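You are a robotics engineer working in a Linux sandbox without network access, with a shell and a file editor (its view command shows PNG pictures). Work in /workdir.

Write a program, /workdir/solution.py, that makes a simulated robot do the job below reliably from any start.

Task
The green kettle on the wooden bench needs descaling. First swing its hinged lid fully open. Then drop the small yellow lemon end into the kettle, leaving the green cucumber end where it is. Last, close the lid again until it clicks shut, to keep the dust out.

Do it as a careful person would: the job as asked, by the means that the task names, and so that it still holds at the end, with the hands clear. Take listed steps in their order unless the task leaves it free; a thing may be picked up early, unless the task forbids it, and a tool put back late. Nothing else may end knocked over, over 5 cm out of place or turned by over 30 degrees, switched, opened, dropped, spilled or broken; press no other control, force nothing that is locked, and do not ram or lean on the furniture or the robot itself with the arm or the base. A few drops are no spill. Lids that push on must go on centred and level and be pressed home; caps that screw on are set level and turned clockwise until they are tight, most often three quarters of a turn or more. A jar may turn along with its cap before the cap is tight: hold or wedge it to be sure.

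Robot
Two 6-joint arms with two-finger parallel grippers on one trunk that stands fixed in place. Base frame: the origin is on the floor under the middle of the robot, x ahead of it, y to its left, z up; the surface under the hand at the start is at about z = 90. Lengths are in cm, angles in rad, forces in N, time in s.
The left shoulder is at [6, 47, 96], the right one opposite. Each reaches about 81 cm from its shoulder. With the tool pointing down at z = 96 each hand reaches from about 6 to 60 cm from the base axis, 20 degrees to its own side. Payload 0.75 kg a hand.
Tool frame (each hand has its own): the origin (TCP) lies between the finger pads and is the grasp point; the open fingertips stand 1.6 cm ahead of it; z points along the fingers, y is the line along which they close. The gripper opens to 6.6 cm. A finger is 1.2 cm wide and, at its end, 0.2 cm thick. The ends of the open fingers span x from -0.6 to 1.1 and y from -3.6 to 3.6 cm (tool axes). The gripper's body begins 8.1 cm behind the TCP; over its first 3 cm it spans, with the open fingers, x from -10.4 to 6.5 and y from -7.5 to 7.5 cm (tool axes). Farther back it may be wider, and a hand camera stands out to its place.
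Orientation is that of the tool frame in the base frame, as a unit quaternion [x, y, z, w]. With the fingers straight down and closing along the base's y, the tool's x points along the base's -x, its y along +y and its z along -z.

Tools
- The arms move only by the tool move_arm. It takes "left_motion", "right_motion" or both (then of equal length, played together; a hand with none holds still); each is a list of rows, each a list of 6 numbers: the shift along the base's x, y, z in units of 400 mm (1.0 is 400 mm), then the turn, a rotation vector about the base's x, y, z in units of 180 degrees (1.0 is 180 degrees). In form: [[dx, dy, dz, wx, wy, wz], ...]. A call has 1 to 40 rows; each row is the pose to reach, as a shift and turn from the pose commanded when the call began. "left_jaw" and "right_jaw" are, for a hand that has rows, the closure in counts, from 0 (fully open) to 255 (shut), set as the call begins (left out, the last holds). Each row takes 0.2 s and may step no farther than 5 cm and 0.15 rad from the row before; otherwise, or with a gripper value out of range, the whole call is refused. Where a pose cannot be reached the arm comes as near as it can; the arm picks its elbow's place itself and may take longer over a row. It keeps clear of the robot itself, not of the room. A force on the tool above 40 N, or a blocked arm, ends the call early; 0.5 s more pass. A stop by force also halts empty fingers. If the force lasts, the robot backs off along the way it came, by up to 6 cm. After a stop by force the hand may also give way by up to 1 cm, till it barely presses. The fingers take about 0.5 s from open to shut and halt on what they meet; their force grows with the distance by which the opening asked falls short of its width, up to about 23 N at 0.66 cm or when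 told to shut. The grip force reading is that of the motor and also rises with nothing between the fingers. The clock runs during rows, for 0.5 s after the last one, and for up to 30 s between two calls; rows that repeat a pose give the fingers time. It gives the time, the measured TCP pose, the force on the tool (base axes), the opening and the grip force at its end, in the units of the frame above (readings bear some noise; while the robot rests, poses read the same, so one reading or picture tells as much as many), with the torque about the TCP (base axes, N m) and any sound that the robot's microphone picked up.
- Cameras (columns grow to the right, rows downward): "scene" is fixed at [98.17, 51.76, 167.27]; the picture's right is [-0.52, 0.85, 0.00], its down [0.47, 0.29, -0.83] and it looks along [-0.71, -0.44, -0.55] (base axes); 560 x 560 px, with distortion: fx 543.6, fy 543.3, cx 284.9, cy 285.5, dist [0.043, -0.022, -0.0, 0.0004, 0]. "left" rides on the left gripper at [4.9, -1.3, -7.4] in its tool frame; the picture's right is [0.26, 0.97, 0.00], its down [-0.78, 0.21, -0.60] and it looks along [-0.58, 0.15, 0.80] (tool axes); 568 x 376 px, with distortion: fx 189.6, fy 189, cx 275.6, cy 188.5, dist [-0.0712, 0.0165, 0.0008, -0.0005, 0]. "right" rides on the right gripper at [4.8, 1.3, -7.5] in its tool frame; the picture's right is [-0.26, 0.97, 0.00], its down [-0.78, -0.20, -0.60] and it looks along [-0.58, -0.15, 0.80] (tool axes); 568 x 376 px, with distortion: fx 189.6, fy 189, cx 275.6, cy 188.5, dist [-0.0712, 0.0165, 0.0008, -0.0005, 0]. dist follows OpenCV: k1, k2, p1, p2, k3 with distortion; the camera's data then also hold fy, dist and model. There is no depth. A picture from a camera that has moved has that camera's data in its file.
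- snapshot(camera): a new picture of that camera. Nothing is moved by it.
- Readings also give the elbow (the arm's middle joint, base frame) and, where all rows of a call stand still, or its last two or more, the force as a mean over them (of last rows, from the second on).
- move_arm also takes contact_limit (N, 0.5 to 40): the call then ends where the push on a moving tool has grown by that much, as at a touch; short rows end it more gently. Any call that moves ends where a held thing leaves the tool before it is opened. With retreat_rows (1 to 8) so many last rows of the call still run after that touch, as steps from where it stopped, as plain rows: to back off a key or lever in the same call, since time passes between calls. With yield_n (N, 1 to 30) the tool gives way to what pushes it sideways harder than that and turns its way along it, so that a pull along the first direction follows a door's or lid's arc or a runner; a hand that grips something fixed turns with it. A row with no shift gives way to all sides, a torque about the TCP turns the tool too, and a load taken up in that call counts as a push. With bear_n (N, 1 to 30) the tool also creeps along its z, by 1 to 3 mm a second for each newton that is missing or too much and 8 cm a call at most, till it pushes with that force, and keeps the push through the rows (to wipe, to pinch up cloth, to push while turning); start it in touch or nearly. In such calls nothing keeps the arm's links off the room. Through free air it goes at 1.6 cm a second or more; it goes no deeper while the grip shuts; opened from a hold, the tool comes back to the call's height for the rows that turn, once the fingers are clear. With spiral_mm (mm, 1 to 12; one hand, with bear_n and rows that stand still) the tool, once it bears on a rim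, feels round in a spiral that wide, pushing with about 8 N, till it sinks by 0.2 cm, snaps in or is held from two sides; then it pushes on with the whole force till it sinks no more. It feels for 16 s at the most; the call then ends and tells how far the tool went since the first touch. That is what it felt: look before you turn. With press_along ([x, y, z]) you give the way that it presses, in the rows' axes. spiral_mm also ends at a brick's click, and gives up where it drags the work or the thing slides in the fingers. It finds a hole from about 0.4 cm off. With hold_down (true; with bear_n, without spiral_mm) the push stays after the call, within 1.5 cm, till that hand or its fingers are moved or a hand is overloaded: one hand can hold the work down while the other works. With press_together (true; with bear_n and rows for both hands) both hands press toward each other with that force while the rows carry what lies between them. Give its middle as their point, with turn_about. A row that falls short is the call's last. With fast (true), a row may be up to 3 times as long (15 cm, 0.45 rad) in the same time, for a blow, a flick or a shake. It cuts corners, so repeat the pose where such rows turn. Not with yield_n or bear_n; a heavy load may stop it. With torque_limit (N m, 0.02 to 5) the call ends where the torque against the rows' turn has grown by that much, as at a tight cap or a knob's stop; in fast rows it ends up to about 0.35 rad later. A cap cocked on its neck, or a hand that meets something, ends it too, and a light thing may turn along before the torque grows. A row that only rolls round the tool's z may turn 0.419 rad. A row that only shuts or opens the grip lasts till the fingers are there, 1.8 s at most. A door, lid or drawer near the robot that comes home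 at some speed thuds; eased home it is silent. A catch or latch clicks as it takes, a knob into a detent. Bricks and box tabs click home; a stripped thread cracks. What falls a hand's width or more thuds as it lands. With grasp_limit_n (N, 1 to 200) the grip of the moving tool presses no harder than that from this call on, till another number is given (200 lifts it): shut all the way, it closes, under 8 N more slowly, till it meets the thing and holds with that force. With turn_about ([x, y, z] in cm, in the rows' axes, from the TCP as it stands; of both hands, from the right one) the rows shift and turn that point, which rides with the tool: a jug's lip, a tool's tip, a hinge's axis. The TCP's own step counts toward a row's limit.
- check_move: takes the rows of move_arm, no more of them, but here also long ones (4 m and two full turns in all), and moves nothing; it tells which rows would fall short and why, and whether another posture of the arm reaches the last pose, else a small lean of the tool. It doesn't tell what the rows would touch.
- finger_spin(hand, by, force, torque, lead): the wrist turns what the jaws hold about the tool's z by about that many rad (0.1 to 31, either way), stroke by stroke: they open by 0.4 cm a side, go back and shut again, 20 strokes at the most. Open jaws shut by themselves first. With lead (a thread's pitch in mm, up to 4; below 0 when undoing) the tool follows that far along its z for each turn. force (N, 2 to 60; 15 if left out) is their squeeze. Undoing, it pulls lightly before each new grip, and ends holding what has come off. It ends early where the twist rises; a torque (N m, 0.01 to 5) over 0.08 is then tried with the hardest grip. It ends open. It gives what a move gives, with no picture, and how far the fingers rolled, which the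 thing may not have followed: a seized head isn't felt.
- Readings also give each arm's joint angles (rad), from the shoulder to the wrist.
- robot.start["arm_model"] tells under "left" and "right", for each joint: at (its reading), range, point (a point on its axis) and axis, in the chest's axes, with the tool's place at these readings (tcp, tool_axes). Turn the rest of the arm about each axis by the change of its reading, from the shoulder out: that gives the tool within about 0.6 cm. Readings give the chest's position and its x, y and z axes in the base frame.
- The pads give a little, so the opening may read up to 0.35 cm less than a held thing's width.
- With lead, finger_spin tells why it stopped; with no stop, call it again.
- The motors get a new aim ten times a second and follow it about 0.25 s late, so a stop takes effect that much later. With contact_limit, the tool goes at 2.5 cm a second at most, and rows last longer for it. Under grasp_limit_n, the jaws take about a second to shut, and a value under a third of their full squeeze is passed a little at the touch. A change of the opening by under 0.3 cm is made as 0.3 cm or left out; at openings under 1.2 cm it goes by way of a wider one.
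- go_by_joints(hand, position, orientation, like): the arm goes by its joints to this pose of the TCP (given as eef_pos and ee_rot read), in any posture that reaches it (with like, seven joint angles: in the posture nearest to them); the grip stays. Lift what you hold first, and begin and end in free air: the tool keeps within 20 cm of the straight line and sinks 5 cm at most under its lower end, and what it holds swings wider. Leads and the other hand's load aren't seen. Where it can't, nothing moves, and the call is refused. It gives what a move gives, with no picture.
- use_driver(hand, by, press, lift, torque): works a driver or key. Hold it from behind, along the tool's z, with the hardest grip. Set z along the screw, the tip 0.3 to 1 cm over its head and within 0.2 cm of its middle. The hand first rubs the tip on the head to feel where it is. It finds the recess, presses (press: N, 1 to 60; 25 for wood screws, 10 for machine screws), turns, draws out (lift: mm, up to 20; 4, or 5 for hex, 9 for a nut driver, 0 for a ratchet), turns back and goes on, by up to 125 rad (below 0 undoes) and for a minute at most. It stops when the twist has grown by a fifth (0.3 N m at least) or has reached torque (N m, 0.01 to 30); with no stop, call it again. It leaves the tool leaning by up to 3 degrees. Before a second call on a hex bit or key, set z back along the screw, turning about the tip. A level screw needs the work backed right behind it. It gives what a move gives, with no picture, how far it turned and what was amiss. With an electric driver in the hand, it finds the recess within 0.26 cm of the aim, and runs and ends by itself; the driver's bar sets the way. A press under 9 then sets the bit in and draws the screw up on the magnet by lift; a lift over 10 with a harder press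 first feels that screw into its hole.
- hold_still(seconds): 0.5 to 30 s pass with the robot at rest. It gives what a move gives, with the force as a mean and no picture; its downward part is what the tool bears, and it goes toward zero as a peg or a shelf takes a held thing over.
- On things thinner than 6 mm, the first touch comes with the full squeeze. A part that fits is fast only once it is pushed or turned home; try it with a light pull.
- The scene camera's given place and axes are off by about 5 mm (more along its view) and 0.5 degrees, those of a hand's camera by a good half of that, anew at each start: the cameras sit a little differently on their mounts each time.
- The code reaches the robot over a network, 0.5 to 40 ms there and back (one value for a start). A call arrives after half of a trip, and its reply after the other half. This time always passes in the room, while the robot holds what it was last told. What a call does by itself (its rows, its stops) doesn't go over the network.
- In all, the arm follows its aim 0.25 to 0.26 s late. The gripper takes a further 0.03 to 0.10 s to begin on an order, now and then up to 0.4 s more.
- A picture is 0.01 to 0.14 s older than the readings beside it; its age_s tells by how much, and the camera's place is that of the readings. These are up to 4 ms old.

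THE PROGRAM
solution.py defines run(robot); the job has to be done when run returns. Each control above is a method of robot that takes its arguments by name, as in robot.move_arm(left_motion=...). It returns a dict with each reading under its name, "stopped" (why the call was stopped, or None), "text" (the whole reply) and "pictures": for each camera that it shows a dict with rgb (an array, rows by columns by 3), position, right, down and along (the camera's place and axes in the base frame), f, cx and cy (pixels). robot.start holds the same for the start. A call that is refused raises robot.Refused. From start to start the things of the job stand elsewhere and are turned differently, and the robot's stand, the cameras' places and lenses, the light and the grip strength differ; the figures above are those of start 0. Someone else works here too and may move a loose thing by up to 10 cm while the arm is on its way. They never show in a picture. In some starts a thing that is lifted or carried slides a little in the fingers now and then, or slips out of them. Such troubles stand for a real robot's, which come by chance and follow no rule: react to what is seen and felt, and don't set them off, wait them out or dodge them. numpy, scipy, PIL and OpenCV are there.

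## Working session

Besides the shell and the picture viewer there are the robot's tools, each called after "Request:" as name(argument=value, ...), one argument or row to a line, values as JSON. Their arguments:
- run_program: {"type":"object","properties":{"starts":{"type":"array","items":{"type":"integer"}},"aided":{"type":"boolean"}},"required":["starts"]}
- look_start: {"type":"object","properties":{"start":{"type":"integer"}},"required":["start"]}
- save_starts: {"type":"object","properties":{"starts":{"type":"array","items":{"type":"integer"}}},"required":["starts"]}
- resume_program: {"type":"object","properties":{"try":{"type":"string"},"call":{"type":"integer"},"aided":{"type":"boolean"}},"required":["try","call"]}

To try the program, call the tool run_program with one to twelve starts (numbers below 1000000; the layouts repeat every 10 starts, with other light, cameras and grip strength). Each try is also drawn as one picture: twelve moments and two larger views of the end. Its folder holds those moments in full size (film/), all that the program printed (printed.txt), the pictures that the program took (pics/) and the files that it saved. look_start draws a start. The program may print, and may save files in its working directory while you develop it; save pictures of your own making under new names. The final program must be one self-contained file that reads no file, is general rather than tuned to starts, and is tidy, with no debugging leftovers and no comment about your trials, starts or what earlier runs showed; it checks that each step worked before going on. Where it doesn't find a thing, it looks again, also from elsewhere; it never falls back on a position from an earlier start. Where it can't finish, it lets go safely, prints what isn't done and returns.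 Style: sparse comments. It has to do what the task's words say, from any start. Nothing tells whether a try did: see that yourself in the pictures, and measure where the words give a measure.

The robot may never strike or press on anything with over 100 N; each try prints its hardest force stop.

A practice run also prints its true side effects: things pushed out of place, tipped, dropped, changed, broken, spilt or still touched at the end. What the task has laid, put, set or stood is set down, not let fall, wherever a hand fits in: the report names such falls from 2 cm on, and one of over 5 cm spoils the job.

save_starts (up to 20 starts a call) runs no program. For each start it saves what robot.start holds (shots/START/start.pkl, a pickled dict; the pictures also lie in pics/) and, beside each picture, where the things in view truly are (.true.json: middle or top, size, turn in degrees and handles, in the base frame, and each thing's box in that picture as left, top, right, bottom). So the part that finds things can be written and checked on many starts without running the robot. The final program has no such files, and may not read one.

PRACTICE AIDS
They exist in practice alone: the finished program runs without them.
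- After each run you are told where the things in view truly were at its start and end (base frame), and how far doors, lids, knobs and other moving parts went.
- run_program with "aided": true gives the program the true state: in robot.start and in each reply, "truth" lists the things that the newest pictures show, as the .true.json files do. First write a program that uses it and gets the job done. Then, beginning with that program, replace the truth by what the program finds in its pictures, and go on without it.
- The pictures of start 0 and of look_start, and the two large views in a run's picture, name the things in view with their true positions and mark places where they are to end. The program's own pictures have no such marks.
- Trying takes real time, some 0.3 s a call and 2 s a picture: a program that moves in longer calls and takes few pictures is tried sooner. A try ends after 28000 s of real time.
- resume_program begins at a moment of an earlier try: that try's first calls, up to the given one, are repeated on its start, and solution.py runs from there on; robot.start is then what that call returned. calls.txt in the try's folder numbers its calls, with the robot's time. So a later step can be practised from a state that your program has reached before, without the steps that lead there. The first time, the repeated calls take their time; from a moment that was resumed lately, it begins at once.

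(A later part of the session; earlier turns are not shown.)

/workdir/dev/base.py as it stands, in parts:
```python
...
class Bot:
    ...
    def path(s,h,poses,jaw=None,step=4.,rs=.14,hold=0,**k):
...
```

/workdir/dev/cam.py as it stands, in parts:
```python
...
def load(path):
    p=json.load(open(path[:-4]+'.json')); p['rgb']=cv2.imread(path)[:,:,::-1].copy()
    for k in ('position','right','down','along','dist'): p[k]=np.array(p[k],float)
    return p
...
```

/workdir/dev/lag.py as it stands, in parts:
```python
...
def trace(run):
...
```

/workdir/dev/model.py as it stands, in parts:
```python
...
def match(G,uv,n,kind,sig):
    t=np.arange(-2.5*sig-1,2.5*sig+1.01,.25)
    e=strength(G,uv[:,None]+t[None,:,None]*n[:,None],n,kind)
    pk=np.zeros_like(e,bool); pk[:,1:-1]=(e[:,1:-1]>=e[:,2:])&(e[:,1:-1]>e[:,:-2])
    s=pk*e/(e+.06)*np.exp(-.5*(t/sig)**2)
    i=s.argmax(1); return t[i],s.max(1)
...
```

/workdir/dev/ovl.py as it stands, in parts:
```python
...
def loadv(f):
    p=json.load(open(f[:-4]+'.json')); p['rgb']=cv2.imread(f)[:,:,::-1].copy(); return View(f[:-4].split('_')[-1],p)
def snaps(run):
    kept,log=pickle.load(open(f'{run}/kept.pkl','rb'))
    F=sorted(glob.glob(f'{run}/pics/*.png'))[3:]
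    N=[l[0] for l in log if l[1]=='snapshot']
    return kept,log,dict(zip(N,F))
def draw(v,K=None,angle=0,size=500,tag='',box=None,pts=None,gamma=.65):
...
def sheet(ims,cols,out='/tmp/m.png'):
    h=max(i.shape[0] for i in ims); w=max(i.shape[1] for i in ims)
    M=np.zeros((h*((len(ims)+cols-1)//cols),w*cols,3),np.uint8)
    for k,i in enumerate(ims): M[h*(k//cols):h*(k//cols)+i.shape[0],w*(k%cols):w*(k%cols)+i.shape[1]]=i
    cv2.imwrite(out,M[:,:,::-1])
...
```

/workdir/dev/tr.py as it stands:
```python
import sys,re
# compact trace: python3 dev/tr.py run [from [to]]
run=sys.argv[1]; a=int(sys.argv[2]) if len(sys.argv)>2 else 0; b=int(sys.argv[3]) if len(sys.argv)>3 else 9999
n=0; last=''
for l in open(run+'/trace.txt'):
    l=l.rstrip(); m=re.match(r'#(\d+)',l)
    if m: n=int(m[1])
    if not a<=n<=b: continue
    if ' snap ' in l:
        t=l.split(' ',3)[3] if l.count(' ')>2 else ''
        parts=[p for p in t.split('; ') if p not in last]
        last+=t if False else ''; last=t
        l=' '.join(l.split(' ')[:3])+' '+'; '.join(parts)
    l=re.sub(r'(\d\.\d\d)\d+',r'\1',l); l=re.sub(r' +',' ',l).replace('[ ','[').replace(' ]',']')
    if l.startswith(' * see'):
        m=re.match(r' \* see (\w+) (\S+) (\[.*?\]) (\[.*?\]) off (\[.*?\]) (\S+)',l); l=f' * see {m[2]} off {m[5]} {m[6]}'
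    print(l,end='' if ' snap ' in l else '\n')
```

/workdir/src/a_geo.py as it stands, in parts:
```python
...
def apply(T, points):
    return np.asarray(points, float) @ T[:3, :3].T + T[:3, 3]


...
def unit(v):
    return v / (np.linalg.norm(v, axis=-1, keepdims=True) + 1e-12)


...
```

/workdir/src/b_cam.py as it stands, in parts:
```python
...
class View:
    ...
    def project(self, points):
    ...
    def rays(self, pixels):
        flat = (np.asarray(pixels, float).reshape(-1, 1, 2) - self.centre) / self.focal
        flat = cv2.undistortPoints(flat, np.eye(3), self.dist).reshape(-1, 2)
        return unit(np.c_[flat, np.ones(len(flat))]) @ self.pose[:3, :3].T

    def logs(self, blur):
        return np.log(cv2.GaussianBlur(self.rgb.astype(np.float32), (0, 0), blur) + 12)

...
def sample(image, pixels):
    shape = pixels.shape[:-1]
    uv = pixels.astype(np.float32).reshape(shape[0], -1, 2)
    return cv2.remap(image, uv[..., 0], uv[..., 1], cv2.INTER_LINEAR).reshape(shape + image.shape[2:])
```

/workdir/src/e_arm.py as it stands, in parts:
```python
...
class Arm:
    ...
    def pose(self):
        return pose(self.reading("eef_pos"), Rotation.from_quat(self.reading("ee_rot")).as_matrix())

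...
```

Request:
run_program(
  starts=[23,24,25,26,27,30],
  aided=true,
)

```text
start 23: the program ran to its end; ended at 210 s after 155 calls; force stops 0; side effects: spilled 4 ml or g; something was spilt; picture: runs/021_start23/film.png
truly, at the start (base frame, cm): kettle lid middle [46.6, -1.0, 109.9], turned to -0.0 degrees (shut 0.0, open 82.0); lemon end middle [30.6, 9.9, 90.9], turned 4.0 degrees; kettle middle [49.4, -1.0, 99.8], turned 0.0 degrees; coffee bean tin middle [39.0, 61.0, 95.0], turned -90.0 degrees; cucumber end middle [40.0, 25.5, 90.9], turned 90.0 degrees; kitchen scale tare button middle [56.4, 53.5, 91.9], slid to -0.0 (shut 0.0, open 0.2); pasta drying rack middle [37.0, -79.0, 105.0], turned 0.0 degrees; washed lettuce leaf middle [59.0, -44.8, 92.7], turned 1.0 degrees; washed lettuce leaf middle [59.0, -52.6, 92.7], turned 7.0 degrees; beech board middle [59.0, -45.0, 90.7], turned -90.0 degrees; washed lettuce leaf middle [59.0, -37.0, 92.7], turned -5.0 degrees; pasta dough piece middle [54.5, -25.5, 90.8], turned -95.0 degrees; orange half middle [63.0, 38.0, 93.0], turned 90.0 degrees; orange half middle [63.0, 30.0, 93.0], turned 90.0 degrees; kitchen scale middle [65.0, 59.0, 90.9], turned -90.0 degrees
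truly, at the end (base frame, cm): kettle lid middle [51.0, -3.4, 115.6], turned to 81.7 degrees (shut 0.0, open 82.0); lemon end middle [36.7, 1.7, 90.9], turned -95.0 degrees; kettle middle [49.1, -2.5, 99.8], turned -26.0 degrees; kettle switch middle [47.0, -12.2, 92.2], turned to 0.0 degrees (shut 0.0, open 14.0); cucumber end middle [40.0, 25.5, 90.9], turned 90.0 degrees; pasta dough piece middle [54.5, -15.0, 90.8], turned -86.0 degrees; pasta dough piece middle [54.5, -25.5, 90.8], turned -95.0 degrees; juice glass middle [59.0, 19.5, 94.8], turned -90.0 degrees; ground beef ball middle [67.2, -17.0, 92.8], turned -97.0 degrees; lid middle [73.0, 19.5, 110.3], turned -90.0 degrees; washed lettuce leaf middle [59.0, -37.0, 92.7], turned -5.0 degrees; orange half middle [63.0, 30.0, 93.0], turned 90.0 degrees; small plate middle [70.0, -18.0, 90.9], turned -90.0 degrees
truly, parts that move: kettle lid turns from 0 (shut) to 82 (open) degrees: -0 at the start, -0 to 82 on the way, 81.7 at the end; kitchen scale tare button slides from 0 (shut) to 2 (open) mm: -0 at the start, -0 to -0 on the way, -0 at the end; kettle switch turns from 0 (shut) to 14 (open) degrees: -0 at the start, -0 to -0 on the way, 0 at the end; patty press handle turns from 0 (shut) to 104 (open) degrees: -0 at the start, -0 to -0 on the way, -0 at the end
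Not done: put the lemon end in, close the lid (the lemon end did not get into the kettle)

start 24: the program ran to its end; ended at 147 s after 105 calls; force stops 0; side effects: none; picture: runs/021_start24/film.png
truly, at the start (base frame, cm): kettle lid middle [46.6, -11.0, 109.9], turned to -0.0 degrees (shut 0.0, open 82.0); lemon end middle [33.9, 17.8, 90.9], turned 15.0 degrees; kettle middle [49.4, -11.0, 99.8], turned 0.0 degrees; coffee bean tin middle [39.0, 51.0, 95.0], turned -90.0 degrees; cucumber end middle [40.0, 30.8, 90.9], turned 90.0 degrees; kitchen scale tare button middle [56.4, 43.5, 91.9], slid to -0.0 (shut 0.0, open 0.2); pasta dough piece middle [54.5, -35.5, 90.8], turned -95.0 degrees; washed lettuce leaf middle [59.0, -47.0, 92.7], turned -5.0 degrees; washed lettuce leaf middle [59.0, -54.8, 92.7], turned 1.0 degrees; beech board middle [59.0, -55.0, 90.7], turned -90.0 degrees; washed lettuce leaf middle [59.0, -62.6, 92.7], turned 7.0 degrees; pasta dough piece middle [54.5, -25.0, 90.8], turned -86.0 degrees; kettle switch middle [51.8, -20.7, 92.2], turned to -0.0 degrees (shut 0.0, open 14.0); kitchen scale middle [65.0, 49.0, 90.9], turned -90.0 degrees; orange half middle [63.0, 28.0, 93.0], turned 90.0 degrees
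truly, at the end (base frame, cm): kettle lid middle [46.6, -11.0, 109.9], turned to -0.0 degrees (shut 0.0, open 82.0); kettle middle [49.4, -11.1, 99.8], turned -1.0 degrees; kettle switch middle [51.7, -20.8, 92.2], turned to 0.0 degrees (shut 0.0, open 14.0); pasta dough piece middle [54.5, -25.0, 90.8], turned -86.0 degrees; pasta dough piece middle [54.5, -35.5, 90.8], turned -95.0 degrees; juice glass middle [59.0, 9.5, 94.8], turned -90.0 degrees; washed lettuce leaf middle [59.0, -47.0, 92.7], turned -5.0 degrees; cucumber end middle [40.0, 30.8, 90.9], turned 90.0 degrees; ground beef ball middle [67.2, -27.0, 92.8], turned -97.0 degrees; lid middle [73.0, 9.5, 110.3], turned -90.0 degrees; ground beef ball middle [69.6, -31.6, 92.9], turned -103.0 degrees; orange half middle [63.0, 20.0, 93.0], turned 90.0 degrees; washed lettuce leaf middle [59.0, -54.8, 92.7], turned 1.0 degrees; small plate middle [70.0, -28.0, 90.9], turned -90.0 degrees; soda bottle middle [73.0, 9.5, 100.4], turned -90.0 degrees; beech board middle [59.0, -55.0, 90.7], turned -90.0 degrees
truly, parts that move: kettle lid turns from 0 (shut) to 82 (open) degrees: -0 at the start, -0 to 82 on the way, -0 at the end; kitchen scale tare button slides from 0 (shut) to 2 (open) mm: -0 at the start, -0 to -0 on the way, -0 at the end; kettle switch turns from 0 (shut) to 14 (open) degrees: -0 at the start, -0 to -0 on the way, 0 at the end; pasta roller crank turns from 0 (shut) to 360 (open) degrees: -0 at the start, -0 to -0 on the way, -0 at the end; patty press handle turns from 0 (shut) to 104 (open) degrees: -0 at the start, -0 to -0 on the way, -0 at the end

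start 25: the program ran to its end; ended at 307 s after 255 calls; force stops 2, the hardest at 40 N; side effects: none; picture: runs/021_start25/film.png
truly, at the start (base frame, cm): kettle lid middle [46.6, 4.0, 109.9], turned to -0.0 degrees (shut 0.0, open 82.0); lemon end middle [35.9, 28.2, 90.9], turned 5.0 degrees; kettle middle [49.4, 4.0, 99.8], turned 0.0 degrees; cucumber end middle [40.0, 50.8, 90.9], turned 90.0 degrees; coffee bean tin middle [39.0, 66.0, 95.0], turned -90.0 degrees; pasta drying rack middle [37.0, -74.0, 105.0], turned 0.0 degrees; washed lettuce leaf middle [59.0, -47.6, 92.7], turned 7.0 degrees; kitchen scale tare button middle [56.4, 58.5, 91.9], slid to -0.0 (shut 0.0, open 0.2); washed lettuce leaf middle [59.0, -39.8, 92.7], turned 1.0 degrees; beech board middle [59.0, -40.0, 90.7], turned -90.0 degrees; washed lettuce leaf middle [59.0, -32.0, 92.7], turned -5.0 degrees; orange half middle [63.0, 43.0, 93.0], turned 90.0 degrees; orange half middle [63.0, 35.0, 93.0], turned 90.0 degrees; juice glass middle [59.0, 24.5, 94.8], turned -90.0 degrees
truly, at the end (base frame, cm): kettle lid middle [46.7, 4.0, 109.9], turned to -0.0 degrees (shut 0.0, open 82.0); kettle middle [49.5, 3.9, 99.8], turned 0.0 degrees; kettle switch middle [51.9, -5.7, 92.2], turned to 0.0 degrees (shut 0.0, open 14.0); juice glass middle [59.0, 24.5, 94.8], turned -90.0 degrees; pasta dough piece middle [54.5, -10.0, 90.8], turned -86.0 degrees; lid middle [73.0, 24.5, 110.3], turned -90.0 degrees; pasta dough piece middle [54.5, -20.5, 90.8], turned -95.0 degrees; orange half middle [63.0, 35.0, 93.0], turned 90.0 degrees; ground beef ball middle [67.2, -12.0, 92.8], turned -97.0 degrees; washed lettuce leaf middle [59.0, -32.0, 92.7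], turned -5.0 degrees; soda bottle middle [73.0, 24.5, 100.4], turned -90.0 degrees; ground beef ball middle [69.6, -16.6, 92.9], turned -103.0 degrees; cucumber end middle [40.0, 50.8, 90.9], turned 90.0 degrees; orange half middle [63.0, 43.0, 93.0], turned 90.0 degrees; patty press handle middle [76.9, 10.0, 103.7], turned to -0.0 degrees (shut 0.0, open 104.0); small plate middle [70.0, -13.0, 90.9], turned -90.0 degrees
truly, parts that move: kettle lid turns from 0 (shut) to 82 (open) degrees: -0 at the start, -0 to 82 on the way, -0 at the end; kitchen scale tare button slides from 0 (shut) to 2 (open) mm: -0 at the start, -0 to -0 on the way, -0 at the end; citrus press ram slides from 0 (shut) to 94 (open) mm: 0 at the start, 0 to 0 on the way, 0 at the end; coffee mill wheel turns from 0 (shut) to 360 (open) degrees: -0 at the start, -0 to -0 on the way, -0 at the end; patty press handle turns from 0 (shut) to 104 (open) degrees: -0 at the start, -0 to -0 on the way, -0 at the end; kettle switch turns from 0 (shut) to 14 (open) degrees: -0 at the start, -0 to -0 on the way, 0 at the end

start 26: the program ran to its end; ended at 194 s after 141 calls; force stops 2, the hardest at 40 N; side effects: none; picture: runs/021_start26/film.png
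truly, at the start (base frame, cm): kettle lid middle [46.6, -1.0, 109.9], turned to -0.0 degrees (shut 0.0, open 82.0); lemon end middle [29.3, 16.5, 90.9], turned 112.0 degrees; kettle middle [49.4, -1.0, 99.8], turned 0.0 degrees; coffee bean tin middle [39.0, 61.0, 95.0], turned -90.0 degrees; cucumber end middle [34.3, 32.0, 90.9], turned 90.0 degrees; kitchen scale tare button middle [56.4, 53.5, 91.9], slid to -0.0 (shut 0.0, open 0.2); pasta drying rack middle [37.0, -79.0, 105.0], turned 0.0 degrees; washed lettuce leaf middle [59.0, -44.8, 92.7], turned 1.0 degrees; washed lettuce leaf middle [59.0, -52.6, 92.7], turned 7.0 degrees; beech board middle [59.0, -45.0, 90.7], turned -90.0 degrees; washed lettuce leaf middle [59.0, -37.0, 92.7], turned -5.0 degrees; pasta dough piece middle [54.5, -25.5, 90.8], turned -95.0 degrees; orange half middle [63.0, 38.0, 93.0], turned 90.0 degrees; orange half middle [63.0, 30.0, 93.0], turned 90.0 degrees; kitchen scale middle [65.0, 59.0, 90.9], turned -90.0 degrees
truly, at the end (base frame, cm): kettle lid middle [46.6, -1.0, 109.9], turned to -0.0 degrees (shut 0.0, open 82.0); kettle middle [49.4, -1.1, 99.8], turned -1.0 degrees; kettle switch middle [51.7, -10.8, 92.2], turned to 0.0 degrees (shut 0.0, open 14.0); juice glass middle [59.0, 19.5, 94.8], turned -90.0 degrees; pasta dough piece middle [54.5, -15.0, 90.8], turned -86.0 degrees; lid middle [73.0, 19.5, 110.3], turned -90.0 degrees; pasta dough piece middle [54.5, -25.5, 90.8], turned -95.0 degrees; cucumber end middle [34.3, 32.0, 90.9], turned 90.0 degrees; washed lettuce leaf middle [59.0, -37.0, 92.7], turned -5.0 degrees; ground beef ball middle [67.2, -17.0, 92.8], turned -97.0 degrees; orange half middle [63.0, 30.0, 93.0], turned 90.0 degrees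; soda bottle middle [73.0, 19.5, 100.4], turned -90.0 degrees; ground beef ball middle [69.6, -21.6, 92.9], turned -103.0 degrees; patty press handle middle [76.9, 5.0, 103.7], turned to -0.0 degrees (shut 0.0, open 104.0); patty press middle [67.0, 5.0, 91.8], turned -90.0 degrees; small plate middle [70.0, -18.0, 90.9], turned -90.0 degrees
truly, parts that move: kettle lid turns from 0 (shut) to 82 (open) degrees: -0 at the start, -0 to 82 on the way, -0 at the end; kitchen scale tare button slides from 0 (shut) to 2 (open) mm: -0 at the start, -0 to -0 on the way, -0 at the end; kettle switch turns from 0 (shut) to 14 (open) degrees: -0 at the start, -0 to -0 on the way, 0 at the end; patty press handle turns from 0 (shut) to 104 (open) degrees: -0 at the start, -0 to -0 on the way, -0 at the end; soda maker head turns from 0 (shut) to 100 (open) degrees: 99.9 at the start, 99.9 to 99.9 on the way, 99.9 at the end

start 27: the program ran to its end; ended at 298 s after 227 calls; force stops 1, the hardest at 40 N; side effects: none; picture: runs/021_start27/film.png
truly, at the start (base frame, cm): kettle lid middle [46.6, -1.0, 109.9], turned to -0.0 degrees (shut 0.0, open 82.0); lemon end middle [40.2, 16.5, 90.9], turned -96.0 degrees; kettle middle [49.4, -1.0, 99.8], turned 0.0 degrees; coffee bean tin middle [39.0, 61.0, 95.0], turned -90.0 degrees; cucumber end middle [40.0, 25.4, 90.9], turned 90.0 degrees; kitchen scale tare button middle [56.4, 53.5, 91.9], slid to -0.0 (shut 0.0, open 0.2); pasta drying rack middle [37.0, -79.0, 105.0], turned 0.0 degrees; washed lettuce leaf middle [59.0, -44.8, 92.7], turned 1.0 degrees; washed lettuce leaf middle [59.0, -52.6, 92.7], turned 7.0 degrees; beech board middle [59.0, -45.0, 90.7], turned -90.0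 degrees; washed lettuce leaf middle [59.0, -37.0, 92.7], turned -5.0 degrees; orange half middle [63.0, 38.0, 93.0], turned 90.0 degrees; pasta dough piece middle [54.5, -25.5, 90.8], turned -95.0 degrees; orange half middle [63.0, 30.0, 93.0], turned 90.0 degrees; kitchen scale middle [65.0, 59.0, 90.9], turned -90.0 degrees
truly, at the end (base frame, cm): kettle lid middle [51.5, -1.0, 115.6], turned to 81.8 degrees (shut 0.0, open 82.0); lemon end middle [42.9, 8.0, 90.9], turned -109.0 degrees; kettle middle [49.4, -1.0, 99.8], turned 0.0 degrees; cucumber end middle [40.0, 25.4, 90.9], turned 90.0 degrees; juice glass middle [59.0, 19.5, 94.8], turned -90.0 degrees; kettle switch middle [51.8, -10.7, 92.2], turned to 0.0 degrees (shut 0.0, open 14.0); orange half middle [63.0, 30.0, 93.0], turned 90.0 degrees; pasta dough piece middle [54.5, -15.0, 90.8], turned -86.0 degrees; pasta dough piece middle [54.5, -25.5, 90.8], turned -95.0 degrees; patty press middle [67.0, 5.0, 91.8], turned -90.0 degrees; lid middle [73.0, 19.5, 110.3], turned -90.0 degrees; soda bottle middle [73.0, 19.5, 100.4], turned -90.0 degrees; orange half middle [63.0, 38.0, 93.0], turned 90.0 degrees; white fruit board middle [67.0, 34.0, 90.6], turned -90.0 degrees; washed lettuce leaf middle [59.0, -37.0, 92.7], turned -5.0 degrees; orange half middle [71.0, 30.0, 93.0], turned 90.0 degrees
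truly, parts that move: kettle lid turns from 0 (shut) to 82 (open) degrees: -0 at the start, -0 to 82 on the way, 81.8 at the end; kitchen scale tare button slides from 0 (shut) to 2 (open) mm: -0 at the start, -0 to -0 on the way, -0 at the end; kettle switch turns from 0 (shut) to 14 (open) degrees: -0 at the start, -0 to -0 on the way, 0 at the end; patty press handle turns from 0 (shut) to 104 (open) degrees: -0 at the start, -0 to -0 on the way, -0 at the end
Not done: put the lemon end in, close the lid (the lemon end did not get into the kettle)

start 30: the program ran to its end; ended at 81 s after 51 calls; force stops 0; side effects: something was spilt; picture: runs/021_start30/film.png
truly, at the start (base frame, cm): kettle lid middle [46.6, -1.0, 109.9], turned to -0.0 degrees (shut 0.0, open 82.0); lemon end middle [46.9, 11.2, 90.9], turned -73.0 degrees; kettle middle [49.4, -1.0, 99.8], turned 0.0 degrees; coffee bean tin middle [39.0, 61.0, 95.0], turned -90.0 degrees; cucumber end middle [40.0, 35.2, 90.9], turned 90.0 degrees; kitchen scale tare button middle [56.4, 53.5, 91.9], slid to -0.0 (shut 0.0, open 0.2); pasta drying rack middle [37.0, -79.0, 105.0], turned 0.0 degrees; washed lettuce leaf middle [59.0, -44.8, 92.7], turned 1.0 degrees; washed lettuce leaf middle [59.0, -52.6, 92.7], turned 7.0 degrees; beech board middle [59.0, -45.0, 90.7], turned -90.0 degrees; washed lettuce leaf middle [59.0, -37.0, 92.7], turned -5.0 degrees; pasta dough piece middle [54.5, -25.5, 90.8], turned -95.0 degrees; orange half middle [63.0, 38.0, 93.0], turned 90.0 degrees; orange half middle [63.0, 30.0, 93.0], turned 90.0 degrees; kitchen scale middle [65.0, 59.0, 90.9], turned -90.0 degrees
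truly, at the end (base frame, cm): kettle lid middle [45.4, -1.2, 110.2], turned to 2.9 degrees (shut 0.0, open 82.0); lemon end middle [46.9, 11.2, 90.9], turned -73.0 degrees; kettle middle [47.9, -2.4, 99.8], turned -24.0 degrees; kettle switch middle [46.2, -12.2, 92.2], turned to 0.0 degrees (shut 0.0, open 14.0); cucumber end middle [40.0, 35.2, 90.9], turned 90.0 degrees; juice glass middle [59.0, 19.5, 94.8], turned -90.0 degrees; pasta dough piece middle [54.5, -15.0, 90.8], turned -86.0 degrees; lid middle [73.0, 19.5, 110.3], turned -90.0 degrees; pasta dough piece middle [54.5, -25.5, 90.8], turned -95.0 degrees; orange half middle [63.0, 30.0, 93.0], turned 90.0 degrees; soda bottle middle [73.0, 19.5, 100.4], turned -90.0 degrees; orange half middle [63.0, 38.0, 93.0], turned 90.0 degrees
truly, parts that move: kettle lid turns from 0 (shut) to 82 (open) degrees: -0 at the start, -0 to 62.6 on the way, 2.9 at the end; kitchen scale tare button slides from 0 (shut) to 2 (open) mm: -0 at the start, -0 to -0 on the way, -0 at the end; kettle switch turns from 0 (shut) to 14 (open) degrees: -0 at the start, -0 to -0 on the way, 0 at the end; patty press handle turns from 0 (shut) to 104 (open) degrees: -0 at the start, -0 to -0 on the way, -0 at the end
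Not done: open the lid, put the lemon end in, close the lid (the right hand did not get to its place)
```

```bash
cd /workdir; python3 dev/sum.py runs/021_*; for r in runs/021*; do echo $r $(grep -oE "lem \[[-0-9., ]*\]" $r/trace.txt | uniq | tr '\n' ' '); done
```

```text
021_start23 n=155 minmatch 0.44 minlead 0.01 | plan {'slip': 1.3, 'knob': 0.68}; search scene 0.0 0.70; knob [0.34 0.28 -0.24] 1.81; pull 16 4.0 1.82; ease to 2; INJECTED slip 0.69; knob [0.01 0.53 -0.15] 1.92; pull 10 4.3 1.92; ease to 6; grasp [-0.15 -0.11 0.12] 2.47; in hand 0.77; #138thud; INJECTED slip 0.3; inside 0.01 PRINTED: Not done: put the lemon end in, close the lid (the lemon end did not get into the kettle)
021_start24 n=105 minmatch 0.51 minlead 0.09 | plan {'slip': 1.5}; search scene 0.0 0.72; knob [0.13 0.22 -0.11] 1.85; pull 14 3.3 1.85; ease to 9; grasp [-0.11 0.24 -0.11] 2.55; in hand 0.75; INJECTED slip 0.5; inside 0.72; ajar angle 3.0; #99click; press 12; final angle 0.0 
021_start25 n=255 minmatch 0.52 minlead 0.07 | plan {'slip': 1.3}; search scene 0.0 0.72; knob [0.05 0.28 0.03] 1.87; pull 18 4.4 1.87; ease to 3; #37STOP(40N); #40STOP(40N); grasp [0.17 -0.02 0.03] 2.56; in hand 0.94; #73thud; INJECTED slip 0.3; inside 0.02; grasp [-0.1 -0.09 0.18] 0.0; #119nolemon; #133nolemon; #161nolemon; grasp [0.29 -0.05 0.24] 1.76; in hand 0.74; #214thud; inside 1.76; ajar angle 2.5; #249click; press 20; final angle 0.5 
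021_start26 n=141 minmatch 0.51 minlead 0.12 | plan {'slip': 1.3}; search scene 0.0 0.70; knob [-0.48 -0.12 0.06] 1.82; pull 12 3.1 1.85; ease to 2; #33STOP(40N); #36STOP(40N); grasp [-0.05 -0.14 0.16] 2.77; in hand 0.87; #66thud; INJECTED slip 0.3; grasp [-0.13 0.04 0.] 2.65; in hand 1.0; #98thud; inside 0.01; ajar angle 3.0; #135click; press 12; final angle 0.0 
021_start27 n=227 minmatch 0.48 minlead 0.08 | plan {'slip': 1.0}; search scene 0.0 0.69; knob [-0.25 -0.1 0.03] 1.89; pull 16 3.2 1.89; ease to 2; #37STOP(40N); grasp [-0.22 -0.17 0.05] 0.0; grasp [-0.15 -0.02 -0.02] 0.0; grasp [-0.1 -0.03 0.01] 0.0; grasp [-0.25 -0.07 0.03] 0.0; grasp [-0.24 -0.01 0.05] 0.0; grasp [-0.28 0.02 0.08] 0.0; grasp [-0.4 -0.07 -0.01] 2.29; in hand 0.63; #166STOP(left); #166thud; INJECTED slip 1.0; grasp [-0.45 0.01 -0.08] 0.0; grasp [-0.31 0.13 -0.02] 0.0; grasp [-0.29 -0.03 0.09] 0.0 PRINTED: Not done: put the lemon end in, close the lid (the lemon end did not get into the kettle)
021_start30 n=51 minmatch 0.49 minlead 0.04 | plan {'slip': 1.0, 'knob': 0.91}; search scene 0.0 0.60; knob [0.34 0.06 -0.29] 1.88; pull 18 3.1 1.89; ease to 2; INJECTED slip 0.92; search right 0.0 0.46; search scene 0.0 0.62 PRINTED: Not done: open the lid, put the lemon end in, close the lid (the right hand did not get to its place)
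runs/021_start23 lem [30.6, 9.9, 90.9] lem [30.0, 9.6, 94.8] lem [38.5, 6.5, 112.8] lem [36.7, 1.7, 90.9]
runs/021_start24 lem [33.9, 17.8, 90.9] lem [33.6, 17.9, 94.9] lem [40.6, -3.7, 112.4] lem [41.3, -8.0, 92.6]
runs/021_start25 lem [35.9, 28.2, 90.9] lem [35.8, 28.1, 95.0] lem [38.0, 10.6, 113.5] lem [35.2, 5.1, 91.2] lem [37.4, 3.3, 90.9] lem [37.5, 3.0, 94.7] lem [38.3, 10.6, 113.6] lem [44.5, 3.7, 111.4] lem [41.5, 2.7, 92.3]
runs/021_start26 lem [29.3, 16.5, 90.9] lem [29.3, 16.6, 95.0] lem [39.3, 6.6, 113.4] lem [28.3, 10.2, 91.2] lem [28.3, 10.6, 94.7] lem [39.6, 6.8, 113.1] lem [45.6, -0.5, 110.7] lem [51.7, -0.6, 92.3]
runs/021_start27 lem [40.2, 16.5, 90.9] lem [40.8, 15.8, 90.9] lem [41.4, 15.1, 90.9] lem [41.9, 14.5, 90.9] lem [42.6, 13.7, 90.9] lem [43.3, 13.0, 90.9] lem [44.0, 12.3, 90.9] lem [43.6, 12.3, 94.5] lem [42.4, 9.3, 90.9] lem [42.6, 8.9, 90.9] lem [42.9, 8.5, 90.9] lem [42.9, 8.0, 90.9]
runs/021_start30 lem [46.9, 11.2, 90.9]
```

```bash
cd /workdir; python3 dev/tr.py runs/021_start27 48 86 | cut -c1-160; for r in runs/019* runs/020* runs/021*; do python3 - $r <<'EOF'
import sys,re,numpy as np
L=open(sys.argv[1]+'/trace.txt').read().split('\n'); lem=None; out=[]
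for i,l in enumerate(L):
    m=re.search(r'lem \[(.*?)\]',l)
    if m: lem=np.array(eval(m[1]))
    m=re.match(r'  \* lemon (\S+) True \[(.*?)\]',l)
    if m: out.append(f"{m[1]}:{np.round(np.array(m[2].split(),float)-lem+[0,0,.9],1)}")
    if l.startswith('  * grasp'): out.append(l.split()[-1]); break
print(sys.argv[1][5:],*out)
EOF
done
```

```text
#48 snap right lid 81.8; lem [40.2, 16.5, 90.9] -96.0; ket [49.4, -1.0, 99.8] 0.0 * see 82.0 off [-0.04 -0.04 0.03] 0.66/0.54
#49 go_b l [34.24 10.85 114.21] F [-7. 9. -6.] op 0.0
#50 go_b l [34.9 11.3 114.58] F [-8. 10. -9.] op 0.0
#51 move l [34.88 11.24 115.08] F [-6. 7. -8.] op 6.59
#52 snap left  * see 82.0 off [0.33 0.28 -1.1] 0.67/0.58
#53 move l [36.3 20.9 105.52] F [1. -2. 7.] op 6.59
#54 snap left  * lemon 15 True [39.78 17.31 89.77] [array([39.92, 25.93, 90.])]
#55 move l [36.8 19.86 99.24] F [4. -1. 6.] op 6.59
#56 snap left  * lemon 8 True [39.68 17.13 89.76] [array([39.81, 25.69, 90.])]
#57 move l [37.93 18.59 94.88] F [-1. 1. 5.] op 6.59
#58 snap left  * lemon 3.5 True [39.59 17.04 89.79] [array([39.54, 25.67, 90.])]
#59 move l [38.29 18.13 93.71] F [-1. 2. 4.] op 5.4
#60 move l [38.99 17.44 91.74] F [-11. 8. 1.] op 5.4
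#61 move l [39.13 17.22 91.74] F [-6. 4. 2.] op 0.0
 * grasp [-0.22 -0.17 0.05] 0.0
#62 move l [39.18 17.21 91.76] F [-1. 2. -1.] op 5.4
#63 move l [37.11 18.96 107.04] F [-1. 1. -9.] op 5.4
#64 snap scene lem [40.8, 15.8, 90.9] -96.0#65 snap left #66 snap scene #67 snap right  * see 82.0 off [0.04 0.06 -0.01] 0.66/0.53
#68 move l [35.16 11.23 114.29] F [-2. 0. -8.] op 6.59
#69 snap left  * see 82.0 off [-0.13 -0.1 0.02] 0.68/0.55
#70 move l [36.7 19.89 105.41] F [1. -1. 4.] op 6.59
#71 snap left  * lemon 15 True [40.41 16.52 89.76] [array([39.91, 25.91, 90.])]
#72 move l [37.43 19.3 99.05] F [1. -2. 7.] op 6.59
#73 snap left  * lemon 8 True [40.25 16.41 89.8] [array([39.76, 25.72, 90.])]
#74 move l [38.51 17.73 94.82] F [3. -2. 7.] op 6.59
#75 snap left  * lemon 3.5 True [40.2 16.3 89.81] [array([39.61, 25.64, 90.])]
#76 move l [39.05 17.33 93.75] F [-9. 7. 0.] op 5.44
#77 move l [39.65 16.79 91.73] F [-10. 10. 0.] op 5.44
#78 move l [39.78 16.65 91.79] F [-9. 6. -1.] op 0.0
 * grasp [-0.15 -0.02 -0.02] 0.0
#79 move l [39.78 16.66 91.79] F [-2. 3. -2.] op 5.4
#80 move l [37.94 18.27 107.19] F [-0. -0. -9.] op 5.4
#81 snap scene lem [41.4, 15.1, 90.9] -96.0#82 snap left #83 snap scene #84 snap right  * see 82.0 off [-0.01 -0.02 0.03] 0.67/0.52
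#85 move l [35.07 11.46 114.31] F [0. 1. -7.] op 6.59
#86 snap left  * see 82.0 off [0.05 0.05 -0.01] 0.68/0.55
019_start10 15:[ 0.2  0.  -0. ] 8:[ 0.  -0.   0.1] 3.5:[-0.  -0.   0.2] 2.5
019_start12 15:[-0.6 -0.8 -0. ] 8:[-0.3 -0.7 -0.2] 3.5:[-0.2 -0.5 -0.2] 2.72
019_start14 15:[-1.   0.5 -0. ] 8:[-0.5  0.6 -0.3] 3.5:[-0.3  0.8 -0.3] 2.51
019_start7 15:[-0.1  0.5 -0. ] 8:[-0.1  0.2 -0.1] 3.5:[-0.1  0.1 -0.1] 2.59
019_start8 15:[0.9 0.  0.1] 8:[ 0.4 -0.1  0. ] 3.5:[-0.1 -0.6  0. ] 2.59
019_start9 15:[ 0. -0. -0.] 8:[ 0.1  0.1 -0.1] 3.5:[ 0.1  0.3 -0.1] 2.65
020_start11 15:[ 0.3  0.8 -0. ] 8:[-0.1  0.4  0.2] 3.5:[-0.2  0.1  0.2] 2.5
020_start13 15:[ 0.4  0.2 -0.1] 8:[ 0.2  0.3 -0. ] 3.5:[ 0.1  0.3 -0.1] 2.53
020_start15 15:[ 0.3 -1.1 -0. ] 8:[ 0.2 -0.6  0.2] 3.5:[ 0.3 -0.3  0.2] 2.72
020_start16 15:[-0.3 -0.5  0.2] 8:[-0.4 -0.1  0.2] 3.5:[-0.4  0.1  0.2] 2.54
020_start17 15:[-0.   0.7 -0.2] 8:[-0.1  0.6 -0.2] 3.5:[-0.2  0.4 -0.2] 2.51
020_start18 15:[ 0.5  0.3 -0. ] 8:[ 0.2 -0.2 -0.4] 3.5:[-0.4 -0.5 -0.3] 2.58
020_start19 15:[ 0.1 -0.1 -0. ] 8:[0.1 0.2 0.2] 3.5:[0.2 0.4 0.2] 2.58
020_start20 15:[ 0.2  0.2 -0. ] 8:[ 0.1  0.2 -0. ] 3.5:[-0.   0.2 -0. ] 2.54
020_start21 15:[ 0.1  0.9 -0. ] 8:[-0.2  0.5 -0. ] 3.5:[-0.4  0.2  0. ] 2.42
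020_start22 15:[-0.3 -0.8 -0. ] 8:[-0.1 -0.5  0. ] 3.5:[-0.  -0.4 -0. ] 2.68
021_start23 15:[-0.2  0.1  0. ] 8:[-0.4  0.2  0.1] 3.5:[-0.5  0.1  0.1] 2.47
021_start24 15:[-0.6  0.1 -0.3] 8:[-0.4  0.5 -0.3] 3.5:[-0.2  0.6 -0.3] 2.55
021_start25 15:[-0.5 -0.8  0.4] 8:[-0.4 -0.6  0.4] 3.5:[-0.2 -0.2  0.3] 2.56
021_start26 15:[ 0.2 -1.3 -0. ] 8:[-0.  -0.8  0.2] 3.5:[-0.1 -0.6  0.2] 2.77
021_start27 15:[-0.4  0.8 -0.2] 8:[-0.5  0.6 -0.2] 3.5:[-0.6  0.5 -0.2] 0.0
021_start30
```

```bash
cd /workdir; cat > dev/vw.py <<'EOF'
import sys; sys.path.insert(0,'/workdir/dev')
from ovl import *
# vw.py run:call ...   crops round the fingers, with the model's fingertips
ims=[]
box=(276,150,120)
for a in sys.argv[1:]:
    if a.startswith('box='): box=eval(a[4:]); continue
    run,n=a.split(':'); n=int(n); kept,log,F=snaps('runs/'+run); v=loadv(F[n])
    r=[l for l in log if l[0]==n][0][3]; pts=None
    if v.name!='scene':
        T=pose(r[v.name+'_eef_pos'],Rotation.from_quat(r[v.name+'_ee_rot']).as_matrix()); o=r[v.name+'_opening']/2
        pts=v.project(apply(T,[(0,o,1.6),(0,-o,1.6),(0,0,1.6),(0,0,0)]))
    ims.append(draw(v,box=box if v.name!='scene' else (280,330,200),tag=a,pts=pts,size=400,gamma=.8))
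sheet(ims,3)
EOF
grep -n "in hand" -B1 runs/021_start27/trace.txt | cut -c1-100; grep -E "lemon 3.5" -B1 runs/020_start17/trace.txt runs/020_start21/trace.txt| cut -c1-70;  grep -E "in hand" -B1 runs/020_start17/trace.txt runs/020_start21/trace.txt| cut -c1-70
```

```text
230-#165 snap left lid 81.8; lem [43.6, 12.3, 94.5] -97.0; ket [49.4, -1.0, 99.8] 0.0
231:  * in hand 0.63120526
runs/020_start17/trace.txt-#59 snap left lid 81.9; lem [40.2, 16.5, 90
runs/020_start17/trace.txt:  * lemon 3.5 True [40.03 16.95 89.8 ] [arr
--
runs/020_start21/trace.txt-#57 snap left lid 81.9; lem [41.4, 31.5, 90
runs/020_start21/trace.txt:  * lemon 3.5 True [41.02 31.73 90.03] [arr
runs/020_start17/trace.txt-#64 snap left lid 81.9; lem [40.1, 16.8, 94
runs/020_start17/trace.txt:  * in hand 0.79664105
--
runs/020_start21/trace.txt-#62 snap left lid 81.9; lem [41.5, 31.4, 94
runs/020_start21/trace.txt:  * in hand 0.87680054
```

```bash
cd /workdir; python3 dev/vw.py 021_start27:58 020_start17:59 020_start21:57 021_start27:165 020_start17:64 020_start21:62
```

```text
Traceback (most recent call last):
  File "/workdir/dev/vw.py", line 11, in <module>
    T=pose(r[v.name+'_eef_pos'],Rotation.from_quat(r[v.name+'_ee_rot']).as_matrix()); o=r[v.name+'_opening']/2
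           ~^^^^^^^^^^^^^^^^^^^
KeyError: 'left_eef_pos'
```

View /tmp/m.png

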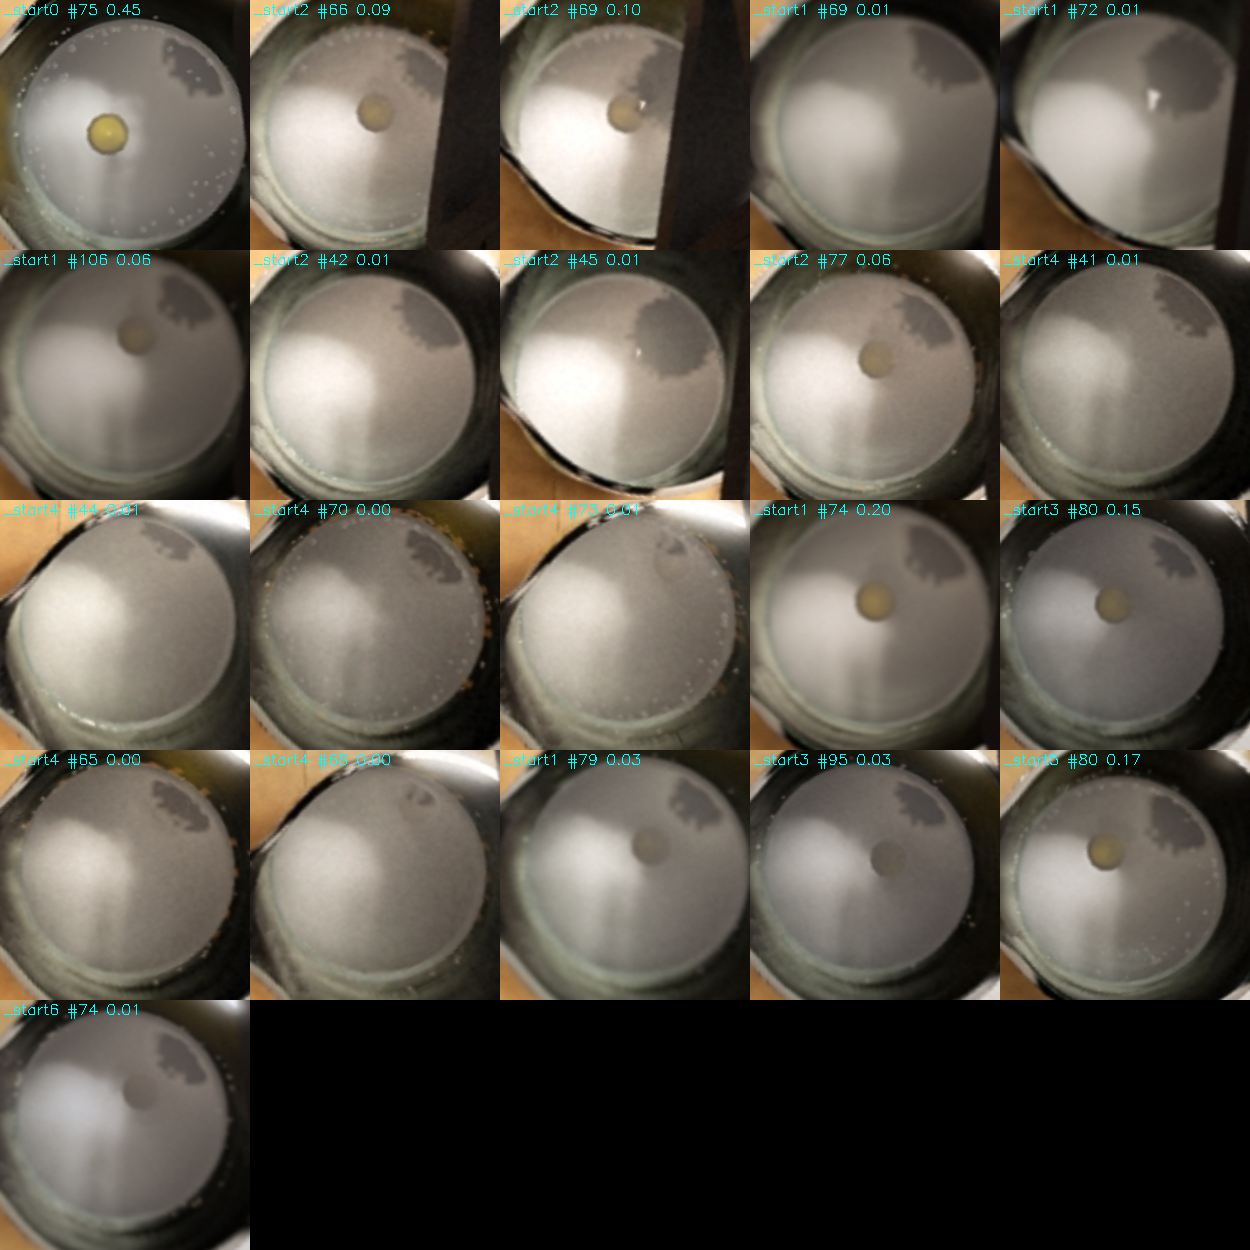

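```bash
cd /workdir; sed -i "s/r=\[l for l in log if l\[0\]==n\]\[0\]\[3\]/r=[l for l in log if l[0]<=n and 'left_eef_pos' in l[3]][-1][3]/" dev/vw.py; python3 dev/vw.py 021_start27:58 020_start17:59 020_start21:57 021_start27:165 020_start17:64 020_start21:62 && echo ok
```

```text
ok
```

View /tmp/m.png

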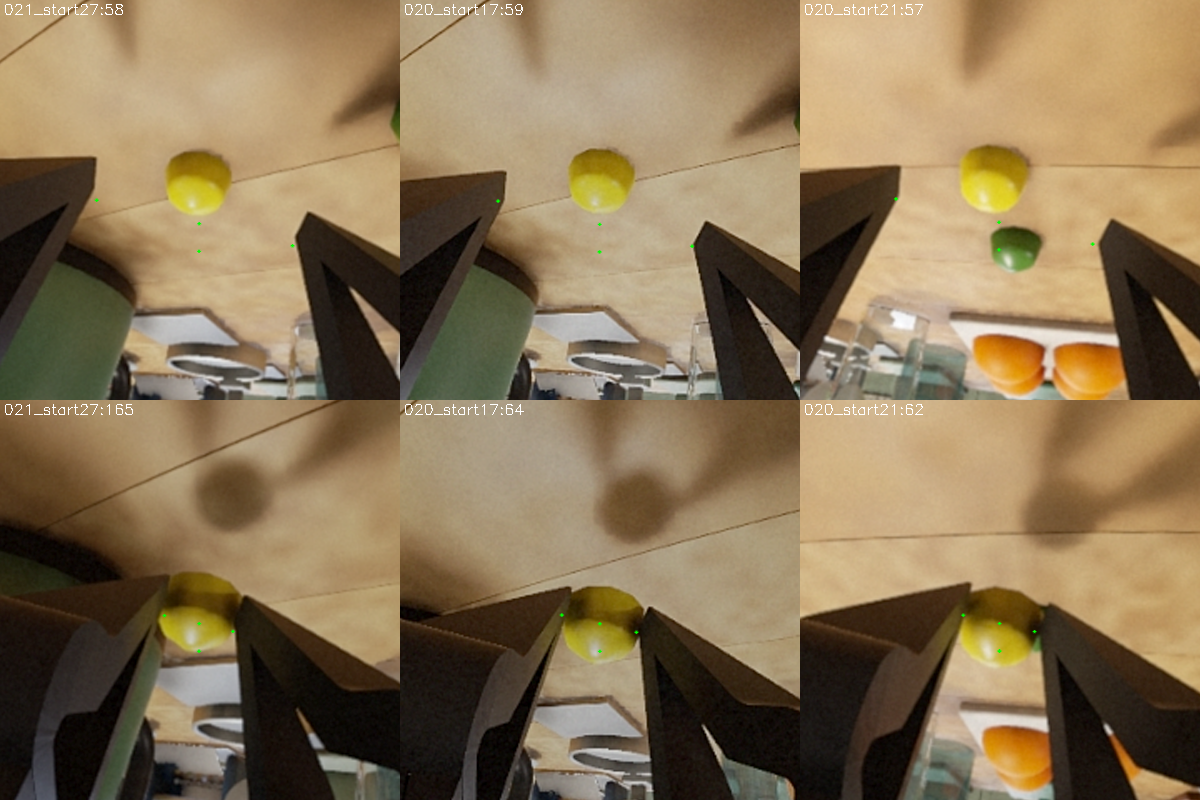

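```bash
cd /workdir; cat > dev/fing0.py <<'EOF'
import sys; sys.path.insert(0,'/workdir/dev')
from ovl import *
ims=[]
for cam in ('left','right'):
  acc=[]
  for s in range(20):
    st=pickle.load(open(f'shots/{s}/start.pkl','rb')); v=View(cam,st['pictures'][cam])
    T=pose(st[cam+'_eef_pos'],Rotation.from_quat(st[cam+'_ee_rot']).as_matrix()); C=np.linalg.inv(T)@v.pose
    if s<4: print(cam,s,C[:3,3],C[:3,2],v.focal,v.centre,v.dist[:2],st[cam+'_opening'])
    acc.append(v.rgb)
  ims+= [acc[0],acc[7]]
sheet(ims,2)
EOF
python3 dev/fing0.py
```

```text
left 0 [ 4.99 -1.33 -7.32] [-0.58  0.15  0.8 ] [189.6 189. ] [275.6 188.5] [-0.07  0.02] 6.59
left 1 [ 4.84 -1.31 -7.43] [-0.58  0.15  0.8 ] [189.6 189. ] [275.6 188.5] [-0.07  0.02] 6.61
left 2 [ 4.84 -1.27 -7.43] [-0.58  0.15  0.8 ] [189.6 189. ] [275.6 188.5] [-0.07  0.02] 6.59
left 3 [ 4.77 -1.29 -7.38] [-0.58  0.15  0.8 ] [189.6 189. ] [275.6 188.5] [-0.07  0.02] 6.6
right 0 [ 4.85  1.29 -7.44] [-0.58 -0.15  0.8 ] [189.6 189. ] [275.6 188.5] [-0.07  0.02] 6.59
right 1 [ 4.92  1.3  -7.45] [-0.58 -0.15  0.8 ] [189.6 189. ] [275.6 188.5] [-0.07  0.02] 6.61
right 2 [ 4.85  1.33 -7.44] [-0.58 -0.15  0.8 ] [189.6 189. ] [275.6 188.5] [-0.07  0.02] 6.59
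right 3 [ 4.87  1.23 -7.41] [-0.58 -0.15  0.8 ] [189.6 189. ] [275.6 188.5] [-0.07  0.02] 6.6
```

View /tmp/m.png

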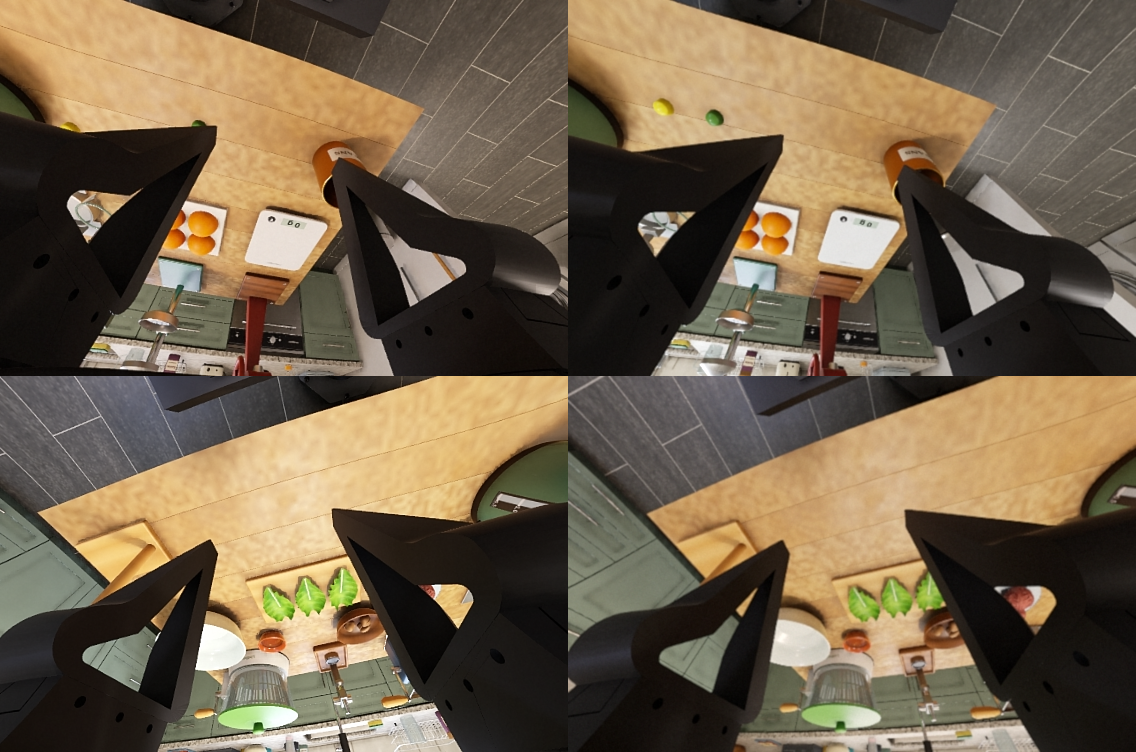

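```bash
cd /workdir; cat > dev/fing1.py <<'EOF'
import sys; sys.path.insert(0,'/workdir/dev')
from ovl import *
from scipy.optimize import least_squares
# rough 2-D lines in the left picture (start 0), dark side to the given normal sign
L2=[((212,148),(135,292)),((205,126),(135,130)),((336,190),(362,315)),((352,168),(420,197))]
def lines(v):
    g=v.logs(0.7).mean(2); out=[]
    for k,(a,b) in enumerate(L2):
        a,b=np.array(a,float),np.array(b,float)
        if v.name=='right': a[0],b[0]=551-a[0],551-b[0]
        t=np.linspace(0,1,30)[:,None]; d=unit(b-a); n=np.array([d[1],-d[0]])*[1,-1,-1,1][k]*(1 if v.name=='left' else -1)
        best=(-9,)
        for o1 in np.arange(-22,22.1,1):
            o2=o1+np.arange(-14,14.1,1)
            P=a+t*(b-a)+(o1*(1-t)[None]+o2[:,None,None]*t[None])*n
            s=np.tanh(2*(sample(g,P+1.5*n)-sample(g,P-1.5*n))).mean(1)
            if s.max()>best[0]: best=(s.max(),P[s.argmax()])
        P=best[1]; st=np.arange(-2.5,2.51,.1); pr=sample(g,P[:,None]+st[None,:,None]*n); pr=np.exp(pr); e=pr[:,6:]-pr[:,:-6]
        P=P+st[3:-3][e.argmax(1)][:,None]*n
        out.append((best[0],P))
    return out
D=[]
for cam in ('left','right'):
  for s in range(20):
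    st=pickle.load(open(f'shots/{s}/start.pkl','rb')); v=View(cam,st['pictures'][cam])
    T=pose(st[cam+'_eef_pos'],Rotation.from_quat(st[cam+'_ee_rot']).as_matrix())
    ls=lines(v); D.append((v,T,ls))
print(np.array([[l[0] for l in d[2]] for d in D]).min(0))
pickle.dump([(d[0].name,np.linalg.inv(d[1])@d[0].pose,[ (d[0].rays(l[1])@d[0].pose[:3,:3]) for l in d[2]]) for d in D],open('/tmp/fing.pkl','wb'))
sheet([draw(d[0],box=(276,215,170),pts=np.vstack([l[1] for l in d[2]]),size=400) for d in [D[i] for i in (0,7,13,20,27,33)]],3)
EOF
python3 dev/fing1.py
```

```text
[0.77 0.92 0.73 0.43]
```

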